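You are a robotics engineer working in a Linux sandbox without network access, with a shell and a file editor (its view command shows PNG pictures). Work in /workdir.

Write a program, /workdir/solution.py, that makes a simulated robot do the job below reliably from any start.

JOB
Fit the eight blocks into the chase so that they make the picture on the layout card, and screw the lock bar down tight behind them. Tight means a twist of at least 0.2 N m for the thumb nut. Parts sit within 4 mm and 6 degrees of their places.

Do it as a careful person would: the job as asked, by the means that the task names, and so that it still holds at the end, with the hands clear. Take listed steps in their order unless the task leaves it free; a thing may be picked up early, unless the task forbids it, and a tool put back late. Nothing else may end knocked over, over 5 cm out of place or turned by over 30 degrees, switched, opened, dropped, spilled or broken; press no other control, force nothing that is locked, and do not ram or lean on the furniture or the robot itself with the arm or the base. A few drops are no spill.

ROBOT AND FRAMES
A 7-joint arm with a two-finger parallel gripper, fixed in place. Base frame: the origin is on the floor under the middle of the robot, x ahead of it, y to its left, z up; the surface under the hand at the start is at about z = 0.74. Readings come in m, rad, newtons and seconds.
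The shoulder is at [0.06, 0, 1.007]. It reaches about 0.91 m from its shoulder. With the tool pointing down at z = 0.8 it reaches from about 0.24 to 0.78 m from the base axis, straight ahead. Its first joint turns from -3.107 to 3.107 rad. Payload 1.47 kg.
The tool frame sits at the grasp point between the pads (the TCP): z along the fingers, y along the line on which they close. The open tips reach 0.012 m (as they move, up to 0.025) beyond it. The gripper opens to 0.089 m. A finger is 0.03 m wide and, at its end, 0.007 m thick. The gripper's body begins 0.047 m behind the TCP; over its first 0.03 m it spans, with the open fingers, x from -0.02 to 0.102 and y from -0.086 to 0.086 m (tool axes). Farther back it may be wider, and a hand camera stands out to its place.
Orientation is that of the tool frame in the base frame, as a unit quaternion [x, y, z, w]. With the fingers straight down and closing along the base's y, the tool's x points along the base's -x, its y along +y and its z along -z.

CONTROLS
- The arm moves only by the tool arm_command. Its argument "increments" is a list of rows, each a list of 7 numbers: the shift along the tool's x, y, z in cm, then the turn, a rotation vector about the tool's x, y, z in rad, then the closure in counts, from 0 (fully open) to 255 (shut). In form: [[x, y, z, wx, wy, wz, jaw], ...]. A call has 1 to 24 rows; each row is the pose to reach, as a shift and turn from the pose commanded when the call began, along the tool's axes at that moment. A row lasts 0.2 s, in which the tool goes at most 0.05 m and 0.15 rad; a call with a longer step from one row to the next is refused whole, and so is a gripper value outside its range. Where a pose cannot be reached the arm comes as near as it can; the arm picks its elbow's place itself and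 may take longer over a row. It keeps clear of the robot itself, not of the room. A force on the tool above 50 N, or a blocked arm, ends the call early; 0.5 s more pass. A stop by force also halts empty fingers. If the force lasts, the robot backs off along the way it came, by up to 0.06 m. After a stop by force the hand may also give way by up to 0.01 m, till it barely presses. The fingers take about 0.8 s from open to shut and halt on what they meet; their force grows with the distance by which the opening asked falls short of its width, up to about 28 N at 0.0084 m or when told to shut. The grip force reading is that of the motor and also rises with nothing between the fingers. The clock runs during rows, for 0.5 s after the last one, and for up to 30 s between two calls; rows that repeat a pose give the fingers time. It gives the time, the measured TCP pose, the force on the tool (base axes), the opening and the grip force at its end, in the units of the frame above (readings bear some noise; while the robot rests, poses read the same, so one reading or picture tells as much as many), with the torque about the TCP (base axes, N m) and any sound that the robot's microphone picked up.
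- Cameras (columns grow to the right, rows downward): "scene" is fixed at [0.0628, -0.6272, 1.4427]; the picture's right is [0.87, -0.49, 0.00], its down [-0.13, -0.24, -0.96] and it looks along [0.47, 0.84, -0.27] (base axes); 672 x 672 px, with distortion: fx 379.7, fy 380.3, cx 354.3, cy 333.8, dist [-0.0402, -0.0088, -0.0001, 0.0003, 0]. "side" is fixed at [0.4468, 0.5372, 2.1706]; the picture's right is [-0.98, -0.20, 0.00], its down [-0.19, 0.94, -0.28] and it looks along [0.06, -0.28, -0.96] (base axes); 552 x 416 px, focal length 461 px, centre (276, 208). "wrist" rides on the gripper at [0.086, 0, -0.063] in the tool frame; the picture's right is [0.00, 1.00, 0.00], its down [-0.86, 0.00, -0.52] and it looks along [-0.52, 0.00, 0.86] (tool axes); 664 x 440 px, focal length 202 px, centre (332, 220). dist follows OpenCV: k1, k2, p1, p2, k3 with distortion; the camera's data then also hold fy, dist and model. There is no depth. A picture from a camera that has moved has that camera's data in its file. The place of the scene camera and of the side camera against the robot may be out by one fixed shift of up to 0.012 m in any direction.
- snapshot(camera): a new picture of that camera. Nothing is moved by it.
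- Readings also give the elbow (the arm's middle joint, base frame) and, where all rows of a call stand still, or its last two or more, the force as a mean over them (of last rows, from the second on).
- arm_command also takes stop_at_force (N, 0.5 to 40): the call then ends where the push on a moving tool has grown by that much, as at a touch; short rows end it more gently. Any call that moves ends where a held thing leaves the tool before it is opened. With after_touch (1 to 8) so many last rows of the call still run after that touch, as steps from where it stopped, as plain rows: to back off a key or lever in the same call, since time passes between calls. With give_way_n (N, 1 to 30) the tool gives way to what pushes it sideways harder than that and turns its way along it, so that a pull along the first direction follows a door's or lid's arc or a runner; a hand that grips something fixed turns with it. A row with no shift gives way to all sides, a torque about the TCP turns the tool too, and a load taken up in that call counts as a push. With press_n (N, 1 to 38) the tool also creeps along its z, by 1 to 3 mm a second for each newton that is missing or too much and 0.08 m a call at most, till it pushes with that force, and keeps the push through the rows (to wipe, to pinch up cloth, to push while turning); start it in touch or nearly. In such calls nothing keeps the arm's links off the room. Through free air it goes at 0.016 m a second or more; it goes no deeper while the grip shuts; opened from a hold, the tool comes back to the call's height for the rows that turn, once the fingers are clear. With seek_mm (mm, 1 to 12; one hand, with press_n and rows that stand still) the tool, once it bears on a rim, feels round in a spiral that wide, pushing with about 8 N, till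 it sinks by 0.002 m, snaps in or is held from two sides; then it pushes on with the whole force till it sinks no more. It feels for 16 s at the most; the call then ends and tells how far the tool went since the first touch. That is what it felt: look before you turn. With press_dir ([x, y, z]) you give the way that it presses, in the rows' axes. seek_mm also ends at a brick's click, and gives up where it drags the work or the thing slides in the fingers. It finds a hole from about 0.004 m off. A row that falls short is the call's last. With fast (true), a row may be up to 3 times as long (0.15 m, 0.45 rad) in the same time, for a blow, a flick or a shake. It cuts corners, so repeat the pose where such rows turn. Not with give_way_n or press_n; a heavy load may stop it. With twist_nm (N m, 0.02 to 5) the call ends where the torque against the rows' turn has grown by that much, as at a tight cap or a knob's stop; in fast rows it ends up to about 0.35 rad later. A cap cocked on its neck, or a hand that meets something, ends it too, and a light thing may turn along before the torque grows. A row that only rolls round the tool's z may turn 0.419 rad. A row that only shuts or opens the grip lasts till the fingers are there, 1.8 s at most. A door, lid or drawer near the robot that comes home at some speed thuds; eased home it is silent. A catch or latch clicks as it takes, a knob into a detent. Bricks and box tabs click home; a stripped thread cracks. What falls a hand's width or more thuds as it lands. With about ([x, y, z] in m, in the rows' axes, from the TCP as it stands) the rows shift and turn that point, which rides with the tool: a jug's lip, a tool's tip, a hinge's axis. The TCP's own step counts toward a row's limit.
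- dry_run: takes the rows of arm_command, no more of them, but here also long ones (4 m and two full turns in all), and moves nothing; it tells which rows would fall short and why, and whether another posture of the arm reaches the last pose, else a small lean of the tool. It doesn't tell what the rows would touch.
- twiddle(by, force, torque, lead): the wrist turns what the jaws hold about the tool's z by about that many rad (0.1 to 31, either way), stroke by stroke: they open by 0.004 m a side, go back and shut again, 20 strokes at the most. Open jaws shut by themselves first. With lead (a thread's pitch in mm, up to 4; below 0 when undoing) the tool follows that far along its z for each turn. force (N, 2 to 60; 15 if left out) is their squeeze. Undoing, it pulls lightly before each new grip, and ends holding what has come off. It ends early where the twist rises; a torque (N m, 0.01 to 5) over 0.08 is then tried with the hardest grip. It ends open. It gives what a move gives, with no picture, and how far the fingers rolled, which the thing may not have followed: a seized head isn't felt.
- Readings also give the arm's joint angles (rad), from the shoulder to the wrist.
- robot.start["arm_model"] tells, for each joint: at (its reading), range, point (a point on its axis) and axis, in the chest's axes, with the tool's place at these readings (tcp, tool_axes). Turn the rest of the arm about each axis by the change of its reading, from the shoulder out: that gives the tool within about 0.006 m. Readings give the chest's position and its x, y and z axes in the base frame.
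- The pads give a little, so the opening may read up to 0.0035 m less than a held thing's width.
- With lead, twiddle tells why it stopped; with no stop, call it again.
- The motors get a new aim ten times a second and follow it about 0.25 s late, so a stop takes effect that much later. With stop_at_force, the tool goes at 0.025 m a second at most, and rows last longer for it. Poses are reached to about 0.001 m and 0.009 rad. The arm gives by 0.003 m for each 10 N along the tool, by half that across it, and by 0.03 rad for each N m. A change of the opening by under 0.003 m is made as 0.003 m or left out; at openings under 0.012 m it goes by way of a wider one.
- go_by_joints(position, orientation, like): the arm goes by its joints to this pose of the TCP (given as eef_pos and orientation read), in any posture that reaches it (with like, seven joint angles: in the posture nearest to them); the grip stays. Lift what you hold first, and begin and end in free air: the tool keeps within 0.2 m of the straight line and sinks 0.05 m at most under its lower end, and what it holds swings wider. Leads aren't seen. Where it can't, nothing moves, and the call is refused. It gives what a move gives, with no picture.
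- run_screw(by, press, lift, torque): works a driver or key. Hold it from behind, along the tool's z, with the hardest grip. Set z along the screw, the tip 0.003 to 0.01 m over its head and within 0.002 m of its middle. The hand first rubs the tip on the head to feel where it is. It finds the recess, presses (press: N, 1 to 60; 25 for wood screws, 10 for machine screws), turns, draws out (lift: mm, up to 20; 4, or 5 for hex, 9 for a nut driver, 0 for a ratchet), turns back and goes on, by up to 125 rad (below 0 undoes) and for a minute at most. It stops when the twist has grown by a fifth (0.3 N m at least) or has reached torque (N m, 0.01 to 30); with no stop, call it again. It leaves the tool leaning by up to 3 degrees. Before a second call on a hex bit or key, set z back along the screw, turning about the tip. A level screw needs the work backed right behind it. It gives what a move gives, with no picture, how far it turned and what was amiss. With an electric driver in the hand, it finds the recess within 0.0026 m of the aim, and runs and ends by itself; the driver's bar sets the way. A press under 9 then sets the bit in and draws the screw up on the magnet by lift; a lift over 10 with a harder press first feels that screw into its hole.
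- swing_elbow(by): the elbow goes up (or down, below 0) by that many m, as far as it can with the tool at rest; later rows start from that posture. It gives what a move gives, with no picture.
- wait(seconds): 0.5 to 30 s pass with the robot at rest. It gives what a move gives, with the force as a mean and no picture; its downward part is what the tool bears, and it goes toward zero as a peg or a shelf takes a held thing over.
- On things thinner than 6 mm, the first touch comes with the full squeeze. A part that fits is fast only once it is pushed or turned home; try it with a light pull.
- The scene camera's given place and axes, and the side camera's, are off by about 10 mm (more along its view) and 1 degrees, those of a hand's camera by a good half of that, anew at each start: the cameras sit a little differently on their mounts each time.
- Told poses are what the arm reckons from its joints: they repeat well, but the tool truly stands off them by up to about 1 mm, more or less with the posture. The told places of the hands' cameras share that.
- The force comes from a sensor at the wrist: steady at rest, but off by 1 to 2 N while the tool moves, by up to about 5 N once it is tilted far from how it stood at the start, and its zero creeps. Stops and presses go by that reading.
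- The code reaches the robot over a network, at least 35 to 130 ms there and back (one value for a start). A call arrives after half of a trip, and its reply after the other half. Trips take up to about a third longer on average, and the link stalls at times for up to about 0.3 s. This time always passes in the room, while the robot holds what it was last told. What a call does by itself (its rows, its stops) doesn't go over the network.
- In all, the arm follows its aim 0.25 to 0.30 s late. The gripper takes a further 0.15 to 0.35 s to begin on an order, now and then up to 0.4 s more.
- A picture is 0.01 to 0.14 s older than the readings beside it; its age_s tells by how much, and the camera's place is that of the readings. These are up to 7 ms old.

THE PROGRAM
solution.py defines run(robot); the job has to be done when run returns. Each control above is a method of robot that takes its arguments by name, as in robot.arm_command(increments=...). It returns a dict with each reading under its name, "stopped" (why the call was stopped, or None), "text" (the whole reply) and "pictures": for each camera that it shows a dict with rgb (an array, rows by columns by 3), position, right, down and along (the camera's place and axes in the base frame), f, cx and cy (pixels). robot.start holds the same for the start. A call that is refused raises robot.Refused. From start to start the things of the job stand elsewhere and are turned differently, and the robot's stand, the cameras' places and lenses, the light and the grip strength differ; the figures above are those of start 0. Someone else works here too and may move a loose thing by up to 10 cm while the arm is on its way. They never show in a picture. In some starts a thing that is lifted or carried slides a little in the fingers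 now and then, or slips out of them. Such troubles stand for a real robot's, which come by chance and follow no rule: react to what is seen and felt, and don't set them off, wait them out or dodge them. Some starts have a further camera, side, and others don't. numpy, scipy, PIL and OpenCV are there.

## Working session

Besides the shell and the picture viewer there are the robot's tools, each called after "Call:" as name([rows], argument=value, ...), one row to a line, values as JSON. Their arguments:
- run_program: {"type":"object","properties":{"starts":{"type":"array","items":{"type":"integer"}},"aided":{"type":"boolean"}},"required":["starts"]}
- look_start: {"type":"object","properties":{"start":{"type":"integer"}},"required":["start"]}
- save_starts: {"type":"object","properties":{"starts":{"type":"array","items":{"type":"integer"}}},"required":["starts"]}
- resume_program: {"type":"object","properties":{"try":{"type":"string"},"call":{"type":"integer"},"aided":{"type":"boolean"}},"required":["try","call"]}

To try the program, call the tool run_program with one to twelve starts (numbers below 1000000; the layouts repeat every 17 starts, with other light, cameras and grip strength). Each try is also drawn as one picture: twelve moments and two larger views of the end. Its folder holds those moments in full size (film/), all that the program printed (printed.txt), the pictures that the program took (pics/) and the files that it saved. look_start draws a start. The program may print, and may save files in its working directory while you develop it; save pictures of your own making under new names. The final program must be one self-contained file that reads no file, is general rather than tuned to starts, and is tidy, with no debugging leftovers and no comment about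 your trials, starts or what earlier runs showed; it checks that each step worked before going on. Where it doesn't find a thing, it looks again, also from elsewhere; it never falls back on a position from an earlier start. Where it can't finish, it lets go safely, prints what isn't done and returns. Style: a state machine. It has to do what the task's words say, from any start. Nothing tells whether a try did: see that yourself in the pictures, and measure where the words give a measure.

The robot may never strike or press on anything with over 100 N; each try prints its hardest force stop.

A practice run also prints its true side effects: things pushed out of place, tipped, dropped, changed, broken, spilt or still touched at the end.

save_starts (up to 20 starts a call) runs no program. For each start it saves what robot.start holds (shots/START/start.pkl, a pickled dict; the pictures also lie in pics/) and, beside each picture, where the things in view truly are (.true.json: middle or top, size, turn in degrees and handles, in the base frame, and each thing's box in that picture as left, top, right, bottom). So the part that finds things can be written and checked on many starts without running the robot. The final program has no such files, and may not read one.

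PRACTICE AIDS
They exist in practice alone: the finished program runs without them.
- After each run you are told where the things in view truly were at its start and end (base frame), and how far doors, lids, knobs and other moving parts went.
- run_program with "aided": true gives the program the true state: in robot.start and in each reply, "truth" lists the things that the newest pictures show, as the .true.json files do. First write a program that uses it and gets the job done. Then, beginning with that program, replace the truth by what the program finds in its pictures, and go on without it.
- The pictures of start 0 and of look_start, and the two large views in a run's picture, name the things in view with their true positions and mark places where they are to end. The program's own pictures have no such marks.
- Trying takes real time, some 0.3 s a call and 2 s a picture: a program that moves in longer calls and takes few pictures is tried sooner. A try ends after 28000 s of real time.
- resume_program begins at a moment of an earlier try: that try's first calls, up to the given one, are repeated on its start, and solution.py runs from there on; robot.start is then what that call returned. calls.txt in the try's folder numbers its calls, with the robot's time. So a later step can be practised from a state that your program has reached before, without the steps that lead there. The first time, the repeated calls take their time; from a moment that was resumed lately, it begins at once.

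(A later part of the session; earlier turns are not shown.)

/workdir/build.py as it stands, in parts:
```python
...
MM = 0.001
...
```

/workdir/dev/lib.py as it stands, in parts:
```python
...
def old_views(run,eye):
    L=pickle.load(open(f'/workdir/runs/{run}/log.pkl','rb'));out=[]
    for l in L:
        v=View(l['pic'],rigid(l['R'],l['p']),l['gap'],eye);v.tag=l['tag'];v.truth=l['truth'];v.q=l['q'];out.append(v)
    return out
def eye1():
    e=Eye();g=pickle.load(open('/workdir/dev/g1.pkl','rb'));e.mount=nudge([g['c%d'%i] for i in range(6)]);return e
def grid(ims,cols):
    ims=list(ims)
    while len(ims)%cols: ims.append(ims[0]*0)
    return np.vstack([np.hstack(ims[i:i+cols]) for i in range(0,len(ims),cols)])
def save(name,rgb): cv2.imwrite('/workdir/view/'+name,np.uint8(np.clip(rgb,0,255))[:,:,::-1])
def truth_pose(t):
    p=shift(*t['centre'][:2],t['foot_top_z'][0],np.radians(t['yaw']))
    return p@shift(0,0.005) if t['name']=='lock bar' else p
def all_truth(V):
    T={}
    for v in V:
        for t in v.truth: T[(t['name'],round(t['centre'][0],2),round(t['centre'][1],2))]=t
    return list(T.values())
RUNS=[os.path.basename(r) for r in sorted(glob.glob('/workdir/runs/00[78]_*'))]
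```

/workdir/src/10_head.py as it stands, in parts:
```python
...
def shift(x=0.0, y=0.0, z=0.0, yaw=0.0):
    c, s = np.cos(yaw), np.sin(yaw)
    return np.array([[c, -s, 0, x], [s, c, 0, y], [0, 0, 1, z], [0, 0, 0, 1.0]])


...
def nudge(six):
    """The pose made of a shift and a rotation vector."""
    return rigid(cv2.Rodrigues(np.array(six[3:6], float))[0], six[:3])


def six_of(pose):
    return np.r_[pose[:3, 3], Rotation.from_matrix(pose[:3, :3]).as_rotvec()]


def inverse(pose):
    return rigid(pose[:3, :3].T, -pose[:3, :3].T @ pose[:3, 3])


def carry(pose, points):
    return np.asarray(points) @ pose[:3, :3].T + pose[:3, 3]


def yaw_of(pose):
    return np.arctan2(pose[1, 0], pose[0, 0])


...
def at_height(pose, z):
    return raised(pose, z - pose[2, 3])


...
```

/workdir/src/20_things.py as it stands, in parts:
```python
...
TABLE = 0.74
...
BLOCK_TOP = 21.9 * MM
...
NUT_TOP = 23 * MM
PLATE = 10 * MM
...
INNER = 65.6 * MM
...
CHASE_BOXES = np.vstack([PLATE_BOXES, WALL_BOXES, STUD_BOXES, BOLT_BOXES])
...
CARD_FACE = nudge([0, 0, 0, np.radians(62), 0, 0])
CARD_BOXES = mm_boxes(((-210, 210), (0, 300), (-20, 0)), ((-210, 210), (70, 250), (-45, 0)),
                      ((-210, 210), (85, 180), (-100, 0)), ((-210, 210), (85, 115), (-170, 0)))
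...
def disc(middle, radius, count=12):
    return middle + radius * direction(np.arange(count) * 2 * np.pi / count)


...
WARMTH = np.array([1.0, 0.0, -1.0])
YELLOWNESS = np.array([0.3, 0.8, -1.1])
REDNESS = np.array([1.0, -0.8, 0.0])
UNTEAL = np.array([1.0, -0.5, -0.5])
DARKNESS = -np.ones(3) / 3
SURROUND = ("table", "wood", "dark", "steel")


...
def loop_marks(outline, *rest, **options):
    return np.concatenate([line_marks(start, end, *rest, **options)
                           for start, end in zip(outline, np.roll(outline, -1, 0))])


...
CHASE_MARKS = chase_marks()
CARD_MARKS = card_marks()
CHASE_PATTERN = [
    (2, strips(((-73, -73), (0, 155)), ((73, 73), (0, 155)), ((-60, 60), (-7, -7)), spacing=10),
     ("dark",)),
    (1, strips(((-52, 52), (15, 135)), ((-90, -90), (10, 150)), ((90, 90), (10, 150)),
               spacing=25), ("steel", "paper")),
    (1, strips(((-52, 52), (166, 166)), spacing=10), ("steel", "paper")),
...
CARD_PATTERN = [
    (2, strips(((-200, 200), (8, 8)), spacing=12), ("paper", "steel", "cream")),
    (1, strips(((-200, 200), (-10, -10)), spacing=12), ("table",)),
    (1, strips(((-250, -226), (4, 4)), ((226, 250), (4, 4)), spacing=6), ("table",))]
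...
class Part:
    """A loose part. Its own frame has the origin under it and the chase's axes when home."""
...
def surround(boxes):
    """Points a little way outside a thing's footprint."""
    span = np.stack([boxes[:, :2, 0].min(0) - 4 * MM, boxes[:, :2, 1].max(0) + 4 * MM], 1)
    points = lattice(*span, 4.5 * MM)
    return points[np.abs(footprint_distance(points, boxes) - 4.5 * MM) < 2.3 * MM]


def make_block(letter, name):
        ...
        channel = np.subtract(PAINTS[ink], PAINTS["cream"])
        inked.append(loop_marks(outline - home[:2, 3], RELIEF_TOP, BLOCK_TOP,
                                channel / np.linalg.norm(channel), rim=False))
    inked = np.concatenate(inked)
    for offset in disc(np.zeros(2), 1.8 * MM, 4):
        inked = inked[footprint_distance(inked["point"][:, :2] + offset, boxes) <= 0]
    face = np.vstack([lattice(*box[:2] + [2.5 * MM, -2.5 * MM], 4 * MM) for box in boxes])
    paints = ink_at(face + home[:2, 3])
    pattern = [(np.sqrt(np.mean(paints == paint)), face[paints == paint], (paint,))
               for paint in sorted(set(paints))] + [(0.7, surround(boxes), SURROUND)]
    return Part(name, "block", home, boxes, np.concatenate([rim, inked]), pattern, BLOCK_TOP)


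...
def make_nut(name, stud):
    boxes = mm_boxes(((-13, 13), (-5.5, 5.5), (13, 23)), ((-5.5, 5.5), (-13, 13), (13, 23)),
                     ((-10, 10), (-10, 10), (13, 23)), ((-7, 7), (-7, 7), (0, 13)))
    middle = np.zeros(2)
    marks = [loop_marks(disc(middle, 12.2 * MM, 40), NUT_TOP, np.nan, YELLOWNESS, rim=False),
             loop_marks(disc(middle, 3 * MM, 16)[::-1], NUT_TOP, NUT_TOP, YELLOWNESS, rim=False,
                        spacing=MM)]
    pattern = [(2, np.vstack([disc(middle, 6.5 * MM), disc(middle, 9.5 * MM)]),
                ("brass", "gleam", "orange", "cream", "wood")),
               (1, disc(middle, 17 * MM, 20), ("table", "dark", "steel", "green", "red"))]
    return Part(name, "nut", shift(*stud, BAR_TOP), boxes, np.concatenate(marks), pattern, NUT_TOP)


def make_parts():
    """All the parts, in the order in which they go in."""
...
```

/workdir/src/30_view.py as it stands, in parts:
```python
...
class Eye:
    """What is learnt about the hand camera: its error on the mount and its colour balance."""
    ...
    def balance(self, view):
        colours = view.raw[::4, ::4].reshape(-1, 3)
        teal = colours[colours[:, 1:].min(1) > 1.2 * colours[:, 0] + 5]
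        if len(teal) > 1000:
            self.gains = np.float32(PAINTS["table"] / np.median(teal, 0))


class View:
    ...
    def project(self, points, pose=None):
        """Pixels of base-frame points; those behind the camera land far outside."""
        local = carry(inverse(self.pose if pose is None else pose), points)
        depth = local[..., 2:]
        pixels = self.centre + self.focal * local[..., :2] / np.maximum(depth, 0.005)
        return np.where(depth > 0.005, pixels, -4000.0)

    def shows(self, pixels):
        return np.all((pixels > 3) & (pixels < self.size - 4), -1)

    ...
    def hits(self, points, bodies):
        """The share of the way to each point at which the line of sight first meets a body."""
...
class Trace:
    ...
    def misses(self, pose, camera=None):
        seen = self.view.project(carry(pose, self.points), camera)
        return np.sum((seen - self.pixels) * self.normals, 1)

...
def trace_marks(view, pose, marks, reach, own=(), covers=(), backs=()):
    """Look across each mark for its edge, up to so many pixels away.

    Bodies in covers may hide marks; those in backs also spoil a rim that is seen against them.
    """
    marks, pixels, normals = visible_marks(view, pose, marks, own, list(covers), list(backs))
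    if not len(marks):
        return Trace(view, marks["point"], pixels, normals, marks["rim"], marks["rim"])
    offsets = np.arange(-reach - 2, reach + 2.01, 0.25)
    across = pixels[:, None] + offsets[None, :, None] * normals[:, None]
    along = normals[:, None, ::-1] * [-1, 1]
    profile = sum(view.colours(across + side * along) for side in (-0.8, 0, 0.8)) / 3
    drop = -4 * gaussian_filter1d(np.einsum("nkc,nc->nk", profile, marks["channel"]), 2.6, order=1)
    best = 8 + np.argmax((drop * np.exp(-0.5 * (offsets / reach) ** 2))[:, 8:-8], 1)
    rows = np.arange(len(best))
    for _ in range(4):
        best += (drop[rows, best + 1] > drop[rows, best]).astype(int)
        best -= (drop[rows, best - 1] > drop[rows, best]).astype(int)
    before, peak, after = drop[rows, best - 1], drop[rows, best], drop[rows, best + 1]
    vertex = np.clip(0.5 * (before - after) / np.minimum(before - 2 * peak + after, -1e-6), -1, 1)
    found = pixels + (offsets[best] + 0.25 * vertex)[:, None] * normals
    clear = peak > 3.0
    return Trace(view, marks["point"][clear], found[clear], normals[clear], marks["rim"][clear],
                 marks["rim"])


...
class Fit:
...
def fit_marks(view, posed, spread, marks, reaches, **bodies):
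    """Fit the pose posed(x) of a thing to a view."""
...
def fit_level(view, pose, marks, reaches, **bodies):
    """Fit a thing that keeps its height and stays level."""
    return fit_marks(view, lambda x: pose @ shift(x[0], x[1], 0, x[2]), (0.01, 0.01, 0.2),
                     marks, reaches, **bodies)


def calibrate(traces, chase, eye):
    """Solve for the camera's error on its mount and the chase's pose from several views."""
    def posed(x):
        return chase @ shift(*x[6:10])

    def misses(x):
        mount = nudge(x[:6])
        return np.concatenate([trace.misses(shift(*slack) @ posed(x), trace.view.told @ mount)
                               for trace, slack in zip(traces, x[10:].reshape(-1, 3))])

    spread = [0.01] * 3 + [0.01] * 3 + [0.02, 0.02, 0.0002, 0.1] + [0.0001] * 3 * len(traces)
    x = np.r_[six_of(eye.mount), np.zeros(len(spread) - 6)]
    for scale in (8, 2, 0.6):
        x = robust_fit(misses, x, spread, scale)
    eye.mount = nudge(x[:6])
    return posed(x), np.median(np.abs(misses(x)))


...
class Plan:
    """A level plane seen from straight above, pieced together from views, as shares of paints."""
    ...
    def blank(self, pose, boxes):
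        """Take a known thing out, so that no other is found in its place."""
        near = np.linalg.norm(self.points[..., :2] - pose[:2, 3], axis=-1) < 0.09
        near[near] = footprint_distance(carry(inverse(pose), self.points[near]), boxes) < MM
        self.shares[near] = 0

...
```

View /workdir/view/a.png

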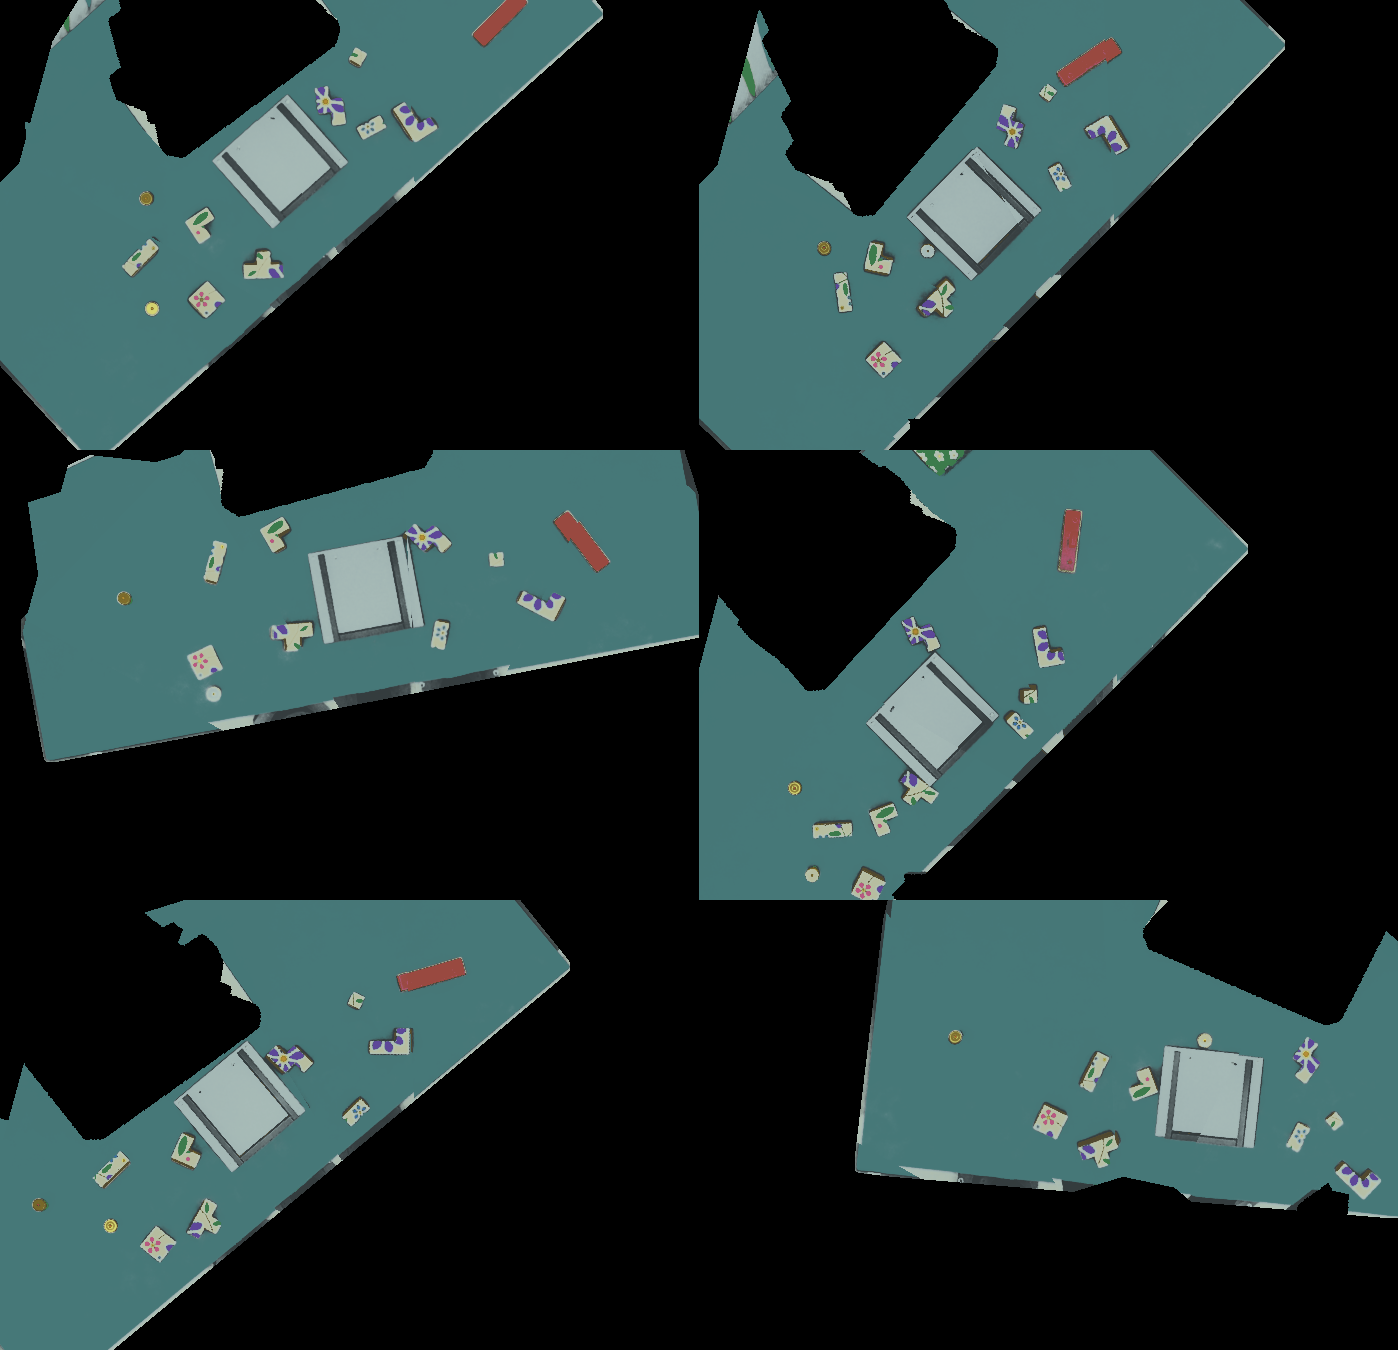

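```bash
cd /workdir; python3 - <<'E'
s=open('src/20_things.py').read()
a=s.index("    pattern = [(2, np.vstack([disc(middle, 6.5");b=s.index('    return Part(name, "nut"')
s=s[:a]+'''    top = np.vstack([disc(middle, 6.5 * MM), disc(middle, 9.5 * MM)])
    brassy = ("brass", "gleam", "orange", "cream", "wood")
    pattern = [(1, top, brassy + ("paper", "steel")), (0.5, top, brassy),
               (1, disc(middle, 17 * MM, 20), ("table", "dark", "green", "red"))]
'''+s[b:]
open('src/20_things.py','w').write(s)
E
cat > src/40_world.py <<'E'


# --------------------------------------------------------------------------- what is where

class World:
    """Where the chase, the card and the parts are, as far as the pictures have told."""

    def __init__(self):
        self.eye = Eye()
        self.parts = make_parts()
        self.table = TABLE
        self.chase = None
        self.card = None

    def card_body(self):
        return self.card @ CARD_FACE, CARD_BOXES

    def part_bodies(self, *left_out):
        return [(part.pose, part.boxes) for part in self.parts
                if part.pose is not None and part not in left_out]

    def loose(self):
        return [part for part in self.parts if not part.fitted]

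    def best_view(self, views, pose):
        """The view that shows a spot best."""
        spot = carry(pose, np.c_[disc(np.zeros(2), 0.03, 8), np.full(8, 0.02)])

        def worth(view):
            shown = view.shows(view.project(spot)) & (view.hits(spot, [view.gripper]) > 1)
            sight = view.pose[:3, 3] - pose[:3, 3]
            return shown.mean() ** 4 * sight[2] / np.linalg.norm(sight) ** 3

        return max(views, key=worth)

    # The chase and the card

    def trace_chase(self, view, reaches=(8, 4, 2, 1.5)):
        return fit_marks(view, lambda x: self.chase @ nudge(x), [0.01] * 5 + [0.1], CHASE_MARKS,
                         reaches, backs=self.part_bodies())

    def find_chase(self, views, middle):
        matches = Plan(views, middle, 0.6, self.table + 0.015).matches(CHASE_PATTERN, 2, 4, 60)
        if matches and matches[0][0] > 0.78:
            self.chase = at_height(matches[0][1], self.table + PLATE)
            if not self.calibrate(views, 0.0002):
                self.chase = None

    def calibrate(self, views, height_spread):
        """Learn the camera's error and the chase's pose together. Tells whether they agree."""
        fits = [self.trace_chase(view) for view in views]
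        traces = [fit.trace for fit in fits if fit.agreement > 0.5 and len(fit.trace.points) > 90]
        if not traces:
            return False
        self.chase, miss = calibrate(traces, self.chase, self.eye, height_spread)
        self.table = self.chase[2, 3] - PLATE
        return miss < 0.45

    def find_card(self, views):
        plan = Plan(views, self.chase[:2, 3], 0.65, self.table)
        for score, pose in plan.matches(CARD_PATTERN, 1, 4, 120):
            fits = [self.trace_card(view, pose, (8, 4, 2)) for view in views]
            fit = max(fits, key=lambda one: one.agreement * len(one.trace.points))
            if score > 0.85 and fit.agreement > 0.5:
                self.card = fit.pose @ inverse(CARD_FACE)

    @staticmethod
    def trace_card(view, pose, reaches):
        return fit_marks(view, lambda x: pose @ shift(x[0], x[1], 0, x[2]) @ CARD_FACE,
                         (0.02, 0.02, 0.1), CARD_MARKS, reaches)

    # The parts

    def surroundings(self, part):
        return dict(own=part.boxes, backs=self.part_bodies(part),
                    covers=[(self.chase, CHASE_BOXES), self.card_body()])

    def ground_at(self, pose):
        x, y = carry(inverse(self.chase), pose[:3, 3])[:2]
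        return self.table + PLATE * (abs(x) < INNER and 0 < y < 0.17)

    def trace_part(self, view, part, pose, slack):
        """Fit a level part that lies within so many metres of a pose."""
        reach = np.clip(slack * view.focal / np.linalg.norm((view.pose - pose)[:3, 3]), 2, 9)
        return fit_level(view, pose, part.marks, (reach, (reach + 1) / 2, 1.5, 1.5),
                         **self.surroundings(part))

    def search(self, parts, views, middle, half):
        """Look for parts in a square of the table. Gives those that were found."""
        plan = Plan(views, middle, half, self.table + BLOCK_TOP, [self.card_body()])
        for pose, boxes in self.part_bodies(*parts):
            plan.blank(pose, boxes)
        found = []
        for part in sorted(parts, key=lambda one: (one.kind == "nut", -len(one.marks))):
            fits = []
            for score, top in plan.matches(part.pattern, 4, turns=1 if part.kind == "nut" else 36):
                if score > 0.5:
                    view = self.best_view(views, top)
                    fit = self.trace_part(view, part, self.lowered(view, part, top), 4 * MM)
                    fits.append((score + fit.agreement, fit, top))
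            worth, fit, top = max(fits, key=lambda entry: entry[0], default=(0, None, None))
            DEBUG(part, fits)
            if worth > 1.25:
                part.pose = fit.pose
                plan.blank(top, part.boxes)
                found.append(part)
        return found

    def lowered(self, view, part, top):
        """The pose of a part whose face was seen along the line of sight to a level pose."""
        ground, camera = self.ground_at(top), view.pose[:3, 3]
        share = (ground + part.face - camera[2]) / (top[2, 3] - camera[2])
        return shift(*(camera + share * (top[:3, 3] - camera))[:2], ground, yaw_of(top))
E
sed -i 's/def calibrate(traces, chase, eye):/def calibrate(traces, chase, eye, height_spread):/; s/spread = \[0.01\] \* 3 + \[0.01\] \* 3 + \[0.02, 0.02, 0.0002, 0.1\]/spread = [0.01] * 6 + [0.02, 0.02, height_spread, 0.1]/' src/30_view.py
cat > dev/t2.py <<'E'
from lib import *
import lib
rec={}
lib.DEBUG=lambda part,fits: rec.__setitem__(part.name,[(round(w-f.agreement,2),round(f.agreement,2)) for w,f,t in sorted(fits,key=lambda e:-e[0])][:2])
def err(p,T):
    c=[t for t in T if t['name'] in p.name and t['name']!='layout card']
    if p.pose is None: return None
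    e=min((six_of(inverse(truth_pose(t))@p.pose) for t in c),key=lambda e:np.linalg.norm(e[:2]))
    return np.linalg.norm(e[:2])*1000,0 if p.kind=='nut' else np.degrees(e[5])
for r in RUNS:
    w=World();V=old_views(r,w.eye);T=all_truth(V);S=V[1:6];w.eye.balance(V[3]);t0=time.time()
    w.find_chase(S,(0.4,0.15));w.find_card(S);t1=time.time()
    w.search(w.parts,S,w.chase[:2,3],0.65)
    print(r[-2:],round(t1-t0,1),round(time.time()-t1,1),' '.join(f"{p.name[:3]}:"+(f"{err(p,T)[0]:.0f}/{err(p,T)[1]:.0f}" if p.pose is not None else 'NONE')+"("+' '.join(f'{a*100:.0f}+{b*100:.0f}' for a,b in rec[p.name])+")" for p in w.parts))
E
cd dev; python3 t2.py
```

```text
17 1.0 1.3 sho:1/0(54+93 50+31) sma:1/1(77+99 66+99) cor:2/-1(81+94 57+92) lon:1/0(65+95) bra:1/-1(73+93 57+47) zig:2/0(67+80) lar:1/0(70+98 52+55) hoo:1/-0(77+96 52+50) loc:1/0(99+91 99+45) lef:2/0(100+100 99+100) rig:2/0(99+100 70+0)
19 1.0 1.2 sho:NONE(53+68) sma:4/-0(67+82 61+82) cor:3/0(80+81 51+80) lon:4/1(64+64) bra:2/-1(75+88 52+44) zig:3/0(62+72) lar:3/-0(70+80 51+50) hoo:2/0(72+82 52+44) loc:4/0(91+95 91+45) lef:4/0(100+100 79+46) rig:653/0(79+46 78+46)
22 0.9 1.3 sho:NONE() sma:1/-1(71+91 62+63) cor:2/-0(82+91 55+91) lon:1/1(65+88 51+30) bra:1/1(71+72 56+48) zig:1/1(66+77) lar:1/1(67+89 50+47) hoo:1/0(76+80 50+38) loc:2/0(97+95 91+95) lef:1/0(100+86 83+36) rig:NONE(83+36 86+32)
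20 0.9 1.3 sho:3/-1(55+94) sma:4/-0(71+97 63+97) cor:4/-0(80+94 56+39) lon:5/-1(68+93) bra:5/0(74+83 53+46) zig:6/-0(67+74) lar:5/-0(71+94 51+46) hoo:4/-0(75+85 51+42) loc:6/-1(67+100 67+50) lef:7/0(100+100 95+78) rig:6/0(95+78 78+24)
23 1.0 1.3 sho:0/1(57+95) sma:1/0(71+87 65+63) cor:1/-0(81+92 56+91) lon:1/0(71+87) bra:1/-1(74+84 53+47) zig:1/-1(68+85) lar:1/-0(71+77 50+50) hoo:1/-1(74+81 50+42) loc:1/0(96+87 97+40) lef:1/0(100+100 100+100) rig:2/0(100+100 82+43)
24 0.9 1.2 sho:NONE() sma:12/-2(65+88 67+84) cor:12/2(78+88 53+89) lon:10/1(61+91) bra:9/-0(70+84 52+54) zig:13/1(67+84) lar:10/1(67+97 50+56) hoo:11/1(68+87) loc:14/0(91+72 92+31) lef:14/0(100+100 89+54) rig:12/0(89+54 71+53)
25 0.9 1.4 sho:2/-1(51+84) sma:2/-0(72+99 65+96) cor:2/0(81+79 56+76) lon:2/1(62+75 51+35) bra:2/-0(70+68 56+39) zig:2/0(66+95) lar:1/0(67+93 52+55) hoo:3/-1(74+73 51+38) loc:1/-0(97+80 89+80) lef:3/0(100+100 100+86) rig:1/0(100+86 69+0)
26 0.9 1.3 sho:3/1(57+85) sma:5/1(78+95 66+60) cor:6/1(81+95 54+37) lon:7/2(69+84) bra:4/1(75+83 53+43) zig:5/-0(70+96) lar:4/0(72+88) hoo:5/1(79+86 53+38) loc:7/0(94+100 93+46) lef:6/0(100+100 100+100) rig:7/0(100+100 70+42)
28 0.9 1.5 sho:1/0(55+93) sma:1/-0(70+97 64+94) cor:1/-0(81+92 54+91) lon:1/0(63+80) bra:1/-0(73+84 56+39) zig:1/-1(67+93) lar:1/0(71+92 52+53) hoo:1/-0(76+93 51+48) loc:2/0(96+100 93+100) lef:1/0(95+100 97+86) rig:1/0(97+86 81+28)
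29 1.0 1.4 sho:2/-0(58+73) sma:3/1(77+99 63+94) cor:3/0(81+95 53+90) lon:2/1(66+90) bra:2/0(74+83 55+50) zig:3/-1(69+75) lar:2/0(73+92 50+53) hoo:2/-1(76+77 52+40) loc:3/0(84+95 86+50) lef:3/0(97+100 94+100) rig:1/0(94+100 70+49)
30 0.9 1.5 sho:0/-0(53+95 51+30) sma:1/0(77+97 68+59) cor:3/0(84+90 57+90) lon:3/2(66+96 50+51) bra:2/-0(75+91 57+49) zig:1/0(69+88) lar:3/0(71+98 53+55) hoo:1/-0(79+85 54+52) loc:1/-0(95+100 87+100) lef:2/0(98+95 99+89) rig:3/0(99+89 69+25)
31 1.0 1.6 sho:2/-1(52+94) sma:3/-2(74+99 69+55) cor:1/-1(82+91 51+91) lon:2/0(70+86 51+24) bra:1/-1(74+87 57+41) zig:2/-1(67+76) lar:1/-1(71+86 51+50) hoo:2/-0(77+93 53+39) loc:2/-1(94+95 95+45) lef:3/0(100+100 100+95) rig:2/0(100+95 84+33)
32 1.0 1.3 sho:NONE() sma:3/-1(66+96 65+26) cor:3/-1(77+88 53+84) lon:3/-0(60+84) bra:2/-1(66+86 57+41) zig:3/-1(58+83) lar:3/0(64+87 52+52) hoo:2/1(67+70 51+42) loc:4/-0(95+100 95+50) lef:2/0(92+57 91+56) rig:3/0(91+56 76+50)
```

```bash
cd /workdir/dev; cat >> lib.py <<'E'
def crop(v,P,half=40,s=5,fit=None):
    c=np.round(v.project(np.array([P]))[0]);M=np.float32([[s,0,-(c[0]-half)*s],[0,s,-(c[1]-half)*s]])
    im=cv2.warpAffine(v.raw,M,(2*half*s,2*half*s),flags=cv2.INTER_CUBIC)
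    if fit is not None and len(fit.trace.points):
        t=fit.trace;m=t.misses(fit.pose)
        for u,p,mm in zip(t.pixels,v.project(carry(fit.pose,t.points)),m):
            cv2.circle(im,tuple(np.int32((u-c+half)*s)),1,(0,255,0) if abs(mm)<.8 else (255,0,0),-1)
            if abs(mm)>=.8: cv2.circle(im,tuple(np.int32((p-c+half)*s)),1,(255,255,255),-1)
        cv2.putText(im,f'{fit.agreement:.2f}',(4,16),0,.6,(255,255,255),2)
    return im
E
python3 - <<'E'
from lib import *
ims=[]
e=eye1()
for v in old_views('004_start1',e)[23:29]+old_views('006_start1',e)[10:17]:
    t=min([t for t in v.truth if t['name']=='thumb nut'],key=lambda t:np.linalg.norm(t['centre'][:2]-v.tool[:2,3]))
    ims.append(crop(v,np.array(t['centre'])+[0,0,.005],38,4))
for r in RUNS:
    e=Eye();e.mount=pickle.load(open(f'cal_{r[-2:]}.pkl','rb'))[0]
    for v in old_views(r,e):
        if v.tag=='thumb nut':
            t=min([t for t in v.truth if t['name']=='thumb nut'],key=lambda t:np.linalg.norm(t['centre'][:2]-v.tool[:2,3]))
            ims.append(crop(v,np.array(t['centre'])+[0,0,.005],38,4))
save('a.png',grid(ims,6))
E
```

```text
(no output)
```

View /workdir/view/a.png

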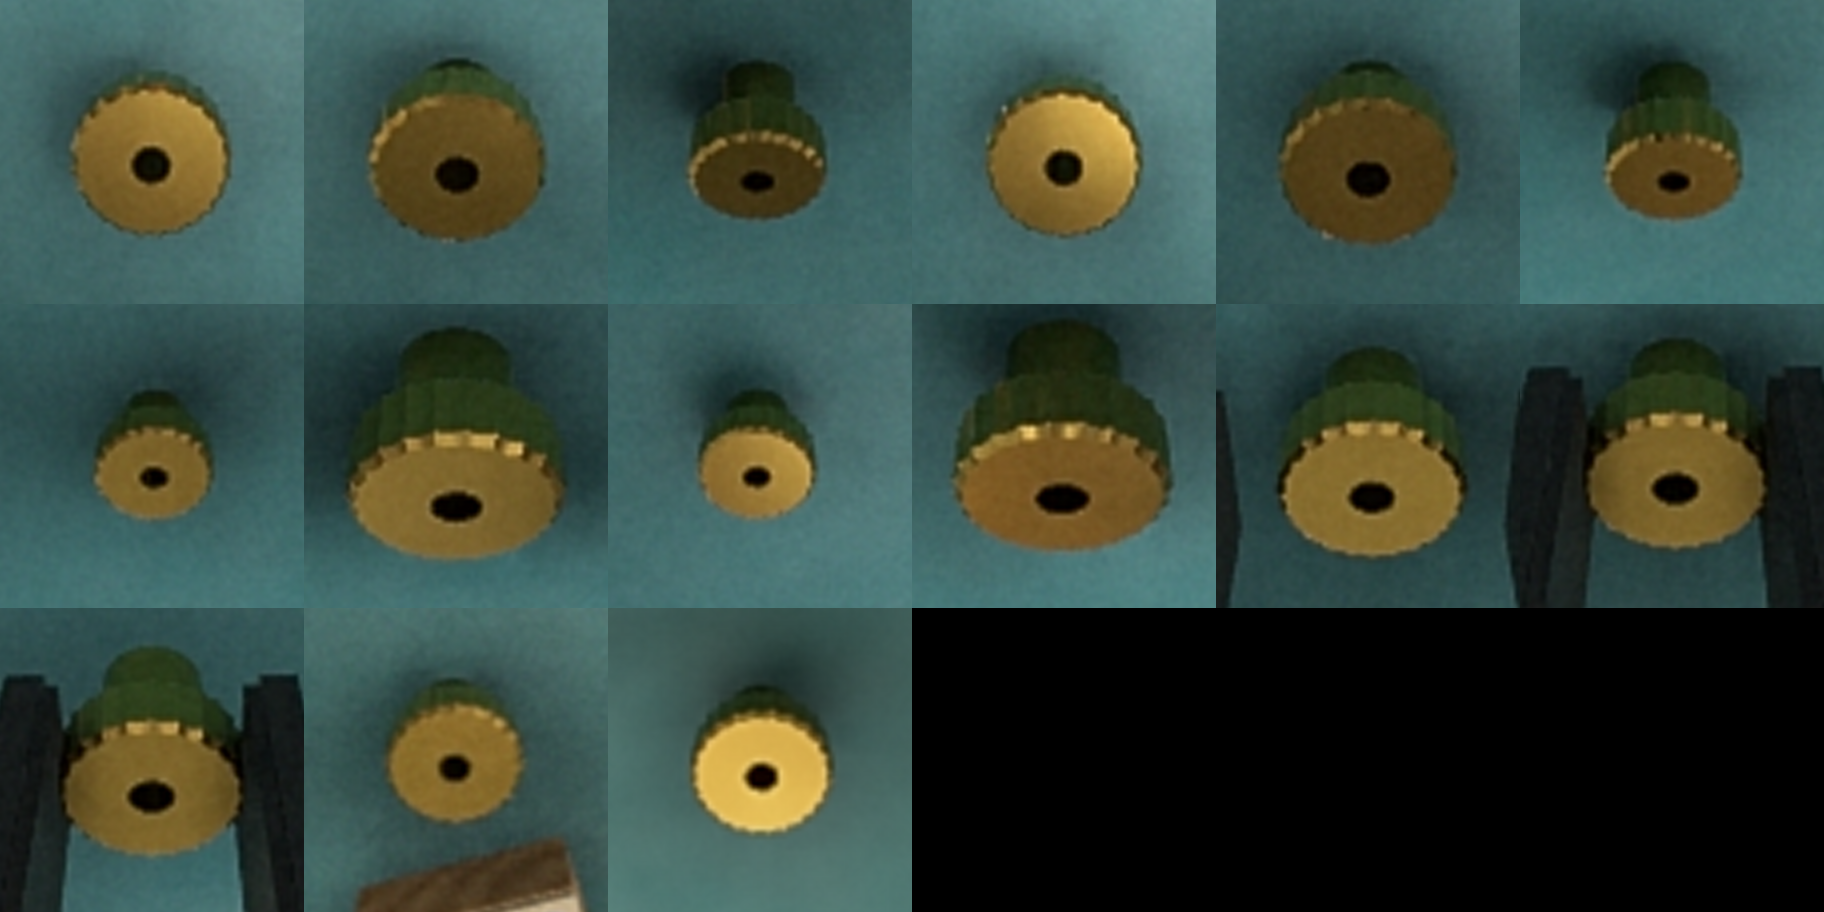

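```bash
cd /workdir; python3 - <<'E'
s=open('src/20_things.py').read()
a=s.index("    marks = [loop_marks(disc(middle, 12.2");b=s.index("    top = np.vstack([disc(middle, 6.5")
s=s[:a]+'''    marks = [loop_marks(disc(middle, 12.2 * MM, 40), NUT_TOP, np.nan, ANY_CONTRAST),
             loop_marks(disc(middle, 7.4 * MM, 30), np.nan, 0, ANY_CONTRAST),
             loop_marks(disc(middle, 3 * MM, 16)[::-1], NUT_TOP, NUT_TOP, -DARKNESS, rim=False,
                        spacing=MM)]
'''+s[b:]
s=s.replace("YELLOWNESS = np.array([0.3, 0.8, -1.1])\n","").replace("DARKNESS = -np.ones(3) / 3\n","DARKNESS = -np.ones(3) / 3\nANY_CONTRAST = np.zeros(3)\n")
s=s.replace('''    pattern = [(np.sqrt(np.mean(paints == paint)), face[paints == paint], (paint,))
               for paint in sorted(set(paints))] + [(0.7, surround(boxes), SURROUND)]''','''    pattern = [(np.mean(paints == paint), face[paints == paint], (paint,))
               for paint in sorted(set(paints))] + [(0.5, surround(boxes), SURROUND)]''')
s=s.replace('''((-13, 13), (-5.5, 5.5), (13, 23)), ((-5.5, 5.5), (-13, 13), (13, 23)),
                     ((-10, 10), (-10, 10), (13, 23)), ((-7, 7), (-7, 7), (0, 13)))''','''((-12.5, 12.5), (-5, 5), (13, 22)), ((-5, 5), (-12.5, 12.5), (13, 22)),
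                     ((-9.5, 9.5), (-9.5, 9.5), (13, 22)), ((-6, 6), (-6, 6), (0, 13)))''')
open('src/20_things.py','w').write(s)
s=open('src/30_view.py').read()
s=s.replace('''    drop = -4 * gaussian_filter1d(np.einsum("nkc,nc->nk", profile, marks["channel"]), 2.6, order=1)
''','''    contrast = profile[:, :4].mean(1) - profile[:, -4:].mean(1)
    contrast /= np.linalg.norm(contrast, axis=1, keepdims=True) + 5
    channel = np.where(marks["channel"].any(1, keepdims=True), marks["channel"], contrast)
    drop = -4 * gaussian_filter1d(np.einsum("nkc,nc->nk", profile, channel), 2.6, order=1)
''')
open('src/30_view.py','w').write(s)
E
cd dev; python3 t2.py | cut -c1-330; cat > t3.py <<'E'
from lib import *
import lib
lib.DEBUG=lambda *a:0
ims=[]
w=World();w.eye=eye1();g=pickle.load(open('g1.pkl','rb'));w.chase=shift(g['x'],g['y'],g['z0'],g['yaw']);w.card=shift(.75,.082,.74,np.radians(-106))@shift(0,-.0965)
V=old_views('004_start1',w.eye);w.eye.balance(V[0])
for v in V[12:29]+old_views('006_start1',w.eye):
    p=[p for p in w.parts if p.name.replace('left ','') in v.tag][0]
    t=min([t for t in v.truth if t['name'] in p.name],key=lambda t:np.linalg.norm(t['centre'][:2]-v.tool[:2,3]))
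    p0=truth_pose(t)@shift(.002,-.001,0,.03)
    if 'held' in v.tag: f=fit_marks(v,lambda x:p0@nudge(x),[.005]*3+[.1]*3,p.marks,(6,3,1.5,1.5),**w.surroundings(p))
    else: f=w.trace_part(v,p,p0,4*MM)
    wrong=[w.trace_part(v,p,f.pose@shift(yaw=k*np.pi/2),3*MM).agreement for k in (1,2,3)]
    m=f.trace.misses(f.pose)
    if p.kind=='nut' or 'held' in v.tag: print(v.tag,(six_of(inverse(truth_pose(t))@f.pose)*1000).round(1),round(f.agreement,2),np.round(wrong,2),[np.round(np.median(m[k]),2) for k in (f.trace.rim&(f.trace.points[:,2]>0),f.trace.rim&(f.trace.points[:,2]==0),~f.trace.rim) if k.any()])
    else: print(v.tag[:6],round(f.agreement,2),round(max(wrong),2),end=' | ')
    if p.kind!='block' or 'held' in v.tag: ims.append(crop(v,carry(f.pose,[0,0,.012]),40 if p.kind=='nut' else 100,3.5 if p.kind=='nut' else 1.4,f)) if False else ims.append(cv2.resize(crop(v,carry(f.pose,[0,0,.012]),40 if p.kind=='nut' else 100,4 if p.kind=='nut' else 2,f),(320,320)))
save('a.png',grid(ims[::2]+ims[-1:]+[ims[12]],5))
E
python3 t3.py
```

```text
17 0.9 1.6 sho:1/0(62+93 56+46) sma:1/1(79+99 67+99) cor:2/-1(83+94 59+37) lon:1/0(76+95 63+50) bra:1/-1(77+93 63+47) zig:2/0(69+80 50+30) lar:1/0(81+98 67+55) hoo:1/-0(76+96 54+50) loc:1/0(99+91 99+45) lef:2/0(99+89 100+86) rig:2/0(100+86 69+56)
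19 1.0 1.4 sho:3/-0(57+70) sma:4/-0(66+82 60+82) cor:3/-1(78+74 53+80) lon:4/1(72+64 56+73) bra:2/-1(75+88 56+44) zig:3/0(65+72) lar:3/-0(77+80 62+52) hoo:2/0(71+82 50+47) loc:4/0(91+95 91+45) lef:4/0(100+90 78+94) rig:2/0(78+94 79+76)
22 0.9 1.5 sho:1/1(59+90 55+54) sma:1/-1(72+91 64+63) cor:2/-0(83+91 57+91) lon:1/1(73+88 62+45) bra:1/1(73+72 61+48) zig:1/1(67+77) lar:1/1(78+89 65+47) hoo:1/0(75+80 50+48) loc:2/0(97+95 91+95) lef:1/0(100+100 83+78) rig:926/0(83+78 86+41)
20 0.9 1.5 sho:3/-1(59+94 52+34) sma:4/1(71+97 64+36) cor:4/-0(80+94 57+39) lon:5/-1(75+93 59+52) bra:5/0(74+83 58+46) zig:6/-0(69+74 50+31) lar:5/-0(78+95 64+55) hoo:4/-0(74+85 51+51) loc:6/-1(67+100 67+50) lef:7/0(100+93 95+89) rig:7/0(95+89 78+33)
23 0.8 1.4 sho:0/1(62+95 55+54) sma:1/0(72+87 66+62) cor:1/-0(81+92 58+91) lon:1/0(74+87 56+57) bra:1/-1(75+84 58+47) zig:1/-1(69+85) lar:1/-0(80+77 63+51) hoo:1/-1(73+81 50+43) loc:1/0(96+87 97+40) lef:2/0(100+99 100+96) rig:1/0(100+96 79+74)
24 0.9 1.4 sho:11/0(57+91 53+44) sma:12/-1(69+86 63+56) cor:12/2(77+88 56+89) lon:10/1(71+91 59+53) bra:9/-0(71+84 56+54) zig:13/1(68+84) lar:10/1(77+97 64+56) hoo:11/1(68+87 50+49) loc:14/0(91+72 92+31) lef:14/0(100+92 89+82) rig:13/0(89+82 68+50)
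25 0.8 1.7 sho:2/-1(60+84 55+54) sma:2/-0(74+99 67+96) cor:2/0(82+79 59+77) lon:2/1(74+75 63+35) bra:2/-0(74+68 62+39) zig:2/0(67+95) lar:1/0(79+93 67+55) hoo:3/-1(74+73 53+38) loc:1/-0(97+80 89+80) lef:1/0(100+94 100+88) rig:2/0(100+88 69+37)
26 1.0 1.5 sho:3/1(62+85 53+54) sma:5/1(78+95 68+60) cor:6/1(79+95 56+37) lon:7/2(72+86 56+83) bra:4/1(75+83 58+43) zig:5/-0(71+96 52+25) lar:4/0(77+87 62+49) hoo:5/1(78+86 51+48) loc:7/0(94+100 93+46) lef:7/0(100+99 100+86) rig:6/0(100+86 78+61)
28 1.0 1.7 sho:1/0(62+93 56+55) sma:1/-0(71+97 65+94) cor:1/-0(80+92 58+91) lon:1/0(74+80 61+37) bra:1/-0(75+84 61+39) zig:1/-1(69+93 52+25) lar:1/0(80+92 66+53) hoo:1/-0(76+93 52+48) loc:2/0(96+100 93+100) lef:1/0(97+90 95+82) rig:1/0(95+82 81+31)
29 0.9 1.6 sho:2/-0(63+73 54+36) sma:3/1(77+99 68+99) cor:3/0(80+95 55+90) lon:2/1(73+91 60+56) bra:2/0(74+83 60+50) zig:3/-1(70+75 51+24) lar:2/0(80+92 65+53) hoo:2/-1(75+77 54+40) loc:3/0(84+95 86+50) lef:1/0(94+90 97+83) rig:3/0(97+83 70+46)
30 0.9 1.6 sho:0/-0(63+95 57+53) sma:1/0(80+97 71+59) cor:3/0(84+90 60+90) lon:3/2(78+96 65+51) bra:2/-0(78+91 63+49) zig:1/0(70+88 51+29) lar:3/0(83+98 69+55) hoo:1/-0(79+85 55+52) loc:1/-0(95+100 87+100) lef:3/0(99+100 98+100) rig:2/0(98+100 69+51)
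31 0.9 1.7 sho:2/-1(60+94 55+55) sma:3/-2(76+99 72+55) cor:1/-1(83+91 58+86) lon:2/0(78+86 64+44) bra:1/-1(77+87 63+41) zig:2/-1(68+76 51+25) lar:1/-1(81+86 66+50) hoo:1/-0(77+95 54+44) loc:2/-1(94+95 95+45) lef:3/0(100+93 100+90) rig:1/0(100+90 89+35)
32 0.9 1.5 sho:1/-0(57+86 55+18) sma:3/-1(70+96 69+26) cor:3/-1(80+88 57+84) lon:4/-0(73+84 62+42) bra:2/-1(70+86 62+41) zig:3/-1(60+83) lar:3/0(77+87 67+52) hoo:2/1(67+70 53+42) loc:4/-0(95+100 95+50) lef:2/0(92+81 91+71) rig:3/0(91+71 74+28)
lock b 1.0 0.57 | lock b 1.0 0.58 | lock b 1.0 0.58 | hook b 0.96 0.18 | small  0.97 0.54 | short  1.0 0.47 | zigzag 0.86 0.31 | branch 0.95 0.22 | corner 0.93 0.36 | long b 0.91 0.41 | large  0.98 0.55 | thumb nut [-0.3 -0.   0.   0.   0.  17.4] 0.94 [0.96 0.94 0.96] [np.float64(-0.49), np.float64(0.78), np.float64(0.32)]
thumb nut [ -0.4   0.3   0.    0.    0.  -16.4] 0.74 [0.94 0.91 0.94] [np.float64(-0.7), np.float64(-0.92), np.float64(0.39)]
thumb nut [-0.7  0.5  0.   0.   0.  45.5] 1.0 [1. 1. 1.] [np.float64(0.1), np.float64(-0.14), np.float64(0.03)]
thumb nut [ -0.1  -0.4   0.    0.    0.  -51.9] 1.0 [0.98 1.   0.98] [np.float64(-0.22), np.float64(0.17), np.float64(0.16)]
thumb nut [  0.1   0.2   0.    0.    0.  -63.3] 0.92 [0.84 0.91 0.84] [np.float64(-0.32), np.float64(-0.41), np.float64(0.3)]
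thumb nut [ 0.2  0.3  0.   0.   0.  39.8] 1.0 [1. 1. 1.] [np.float64(0.03), np.float64(-0.22), np.float64(-0.05)]
large  0.99 0.53 | large  0.99 0.53 | large  0.98 0.51 | large  0.96 0.48 | large  0.99 0.51 | large  0.94 0.47 | large square block held [-0.7  0.  -0.5  1.4  5.1 -1.7] 0.91 [0.45 0.42 0.43] [np.float64(0.17), np.float64(0.04), np.float64(0.0)]
long b 0.95 0.48 | long b 0.95 0.45 | long block held [ 0.2  1.5 -0.4  9.4  2.4  7.1] 0.89 [0.08 0.39 0.09] [np.float64(0.47), np.float64(0.07), np.float64(-0.06)]
thumb nut top [ -0.5  -0.4   0.    0.    0.  -48.6] 0.97 [0.99 0.97 0.99] [np.float64(-0.04), np.float64(-0.21), np.float64(0.01)]
thumb nut low [-0.3 -0.3  0.   0.   0.  99.7] 0.97 [0.85 0.97 0.85] [np.float64(-0.22), np.float64(-0.68), np.float64(0.21)]
thumb nut top [ -0.4  -0.1   0.    0.    0.  -10.3] 1.0 [1.   0.99 1.  ] [np.float64(-0.08), np.float64(-0.33), np.float64(-0.05)]
thumb nut low [ -0.6   0.6   0.    0.    0.  -34.5] 0.96 [0.97 0.96 0.97] [np.float64(-0.02), np.float64(-0.33), np.float64(0.37)]
thumb nut open [ -0.2  -0.3   0.    0.    0.  130.3] 1.0 [1. 1. 1.] [np.float64(-0.15), np.float64(-0.53), np.float64(0.14)]
thumb nut shut [ -0.1  -0.3   0.    0.    0.  -57.1] 1.0 [1. 1. 1.] [np.float64(-0.22), np.float64(-0.54), np.float64(0.23)]
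thumb nut held [  1.2   0.4   1.5   1.  -18.9  30. ] 1.0 [1. 1. 1.] [np.float64(0.08), np.float64(-0.05), np.float64(0.19)]
short  0.99 0.48 | short  0.97 0.42 | short  0.99 0.47 | short  0.95 0.5 | short  0.93 0.51 | short  0.91 0.45 | short block held [  0.9  -0.1  -0.4 -16.4   7.2   0.7] 0.91 [0.11 0.48 0.16] [np.float64(0.05), np.float64(0.06), np.float64(-0.13)]
small  0.93 0.5 | small  0.95 0.51 | small square block held [ 1.1  0.6 -1.3  6.8 18.2 12.7] 0.96 [0.5  0.44 0.47] [np.float64(0.11), np.float64(0.0), np.float64(-0.1)]
lock b 0.7 0.31 | lock b 0.98 0.6 | lock b 0.92 0.43 | lock b 0.95 0.77 | lock b 0.48 0.1 | lock b 0.48 0.1 | lock bar held [ 0.3  0.8  0.5 23.1 -1.2 -0.2] 1.0 [0.   0.62 0.  ] [np.float64(-0.02), np.float64(0.07), np.float64(0.03)]
```

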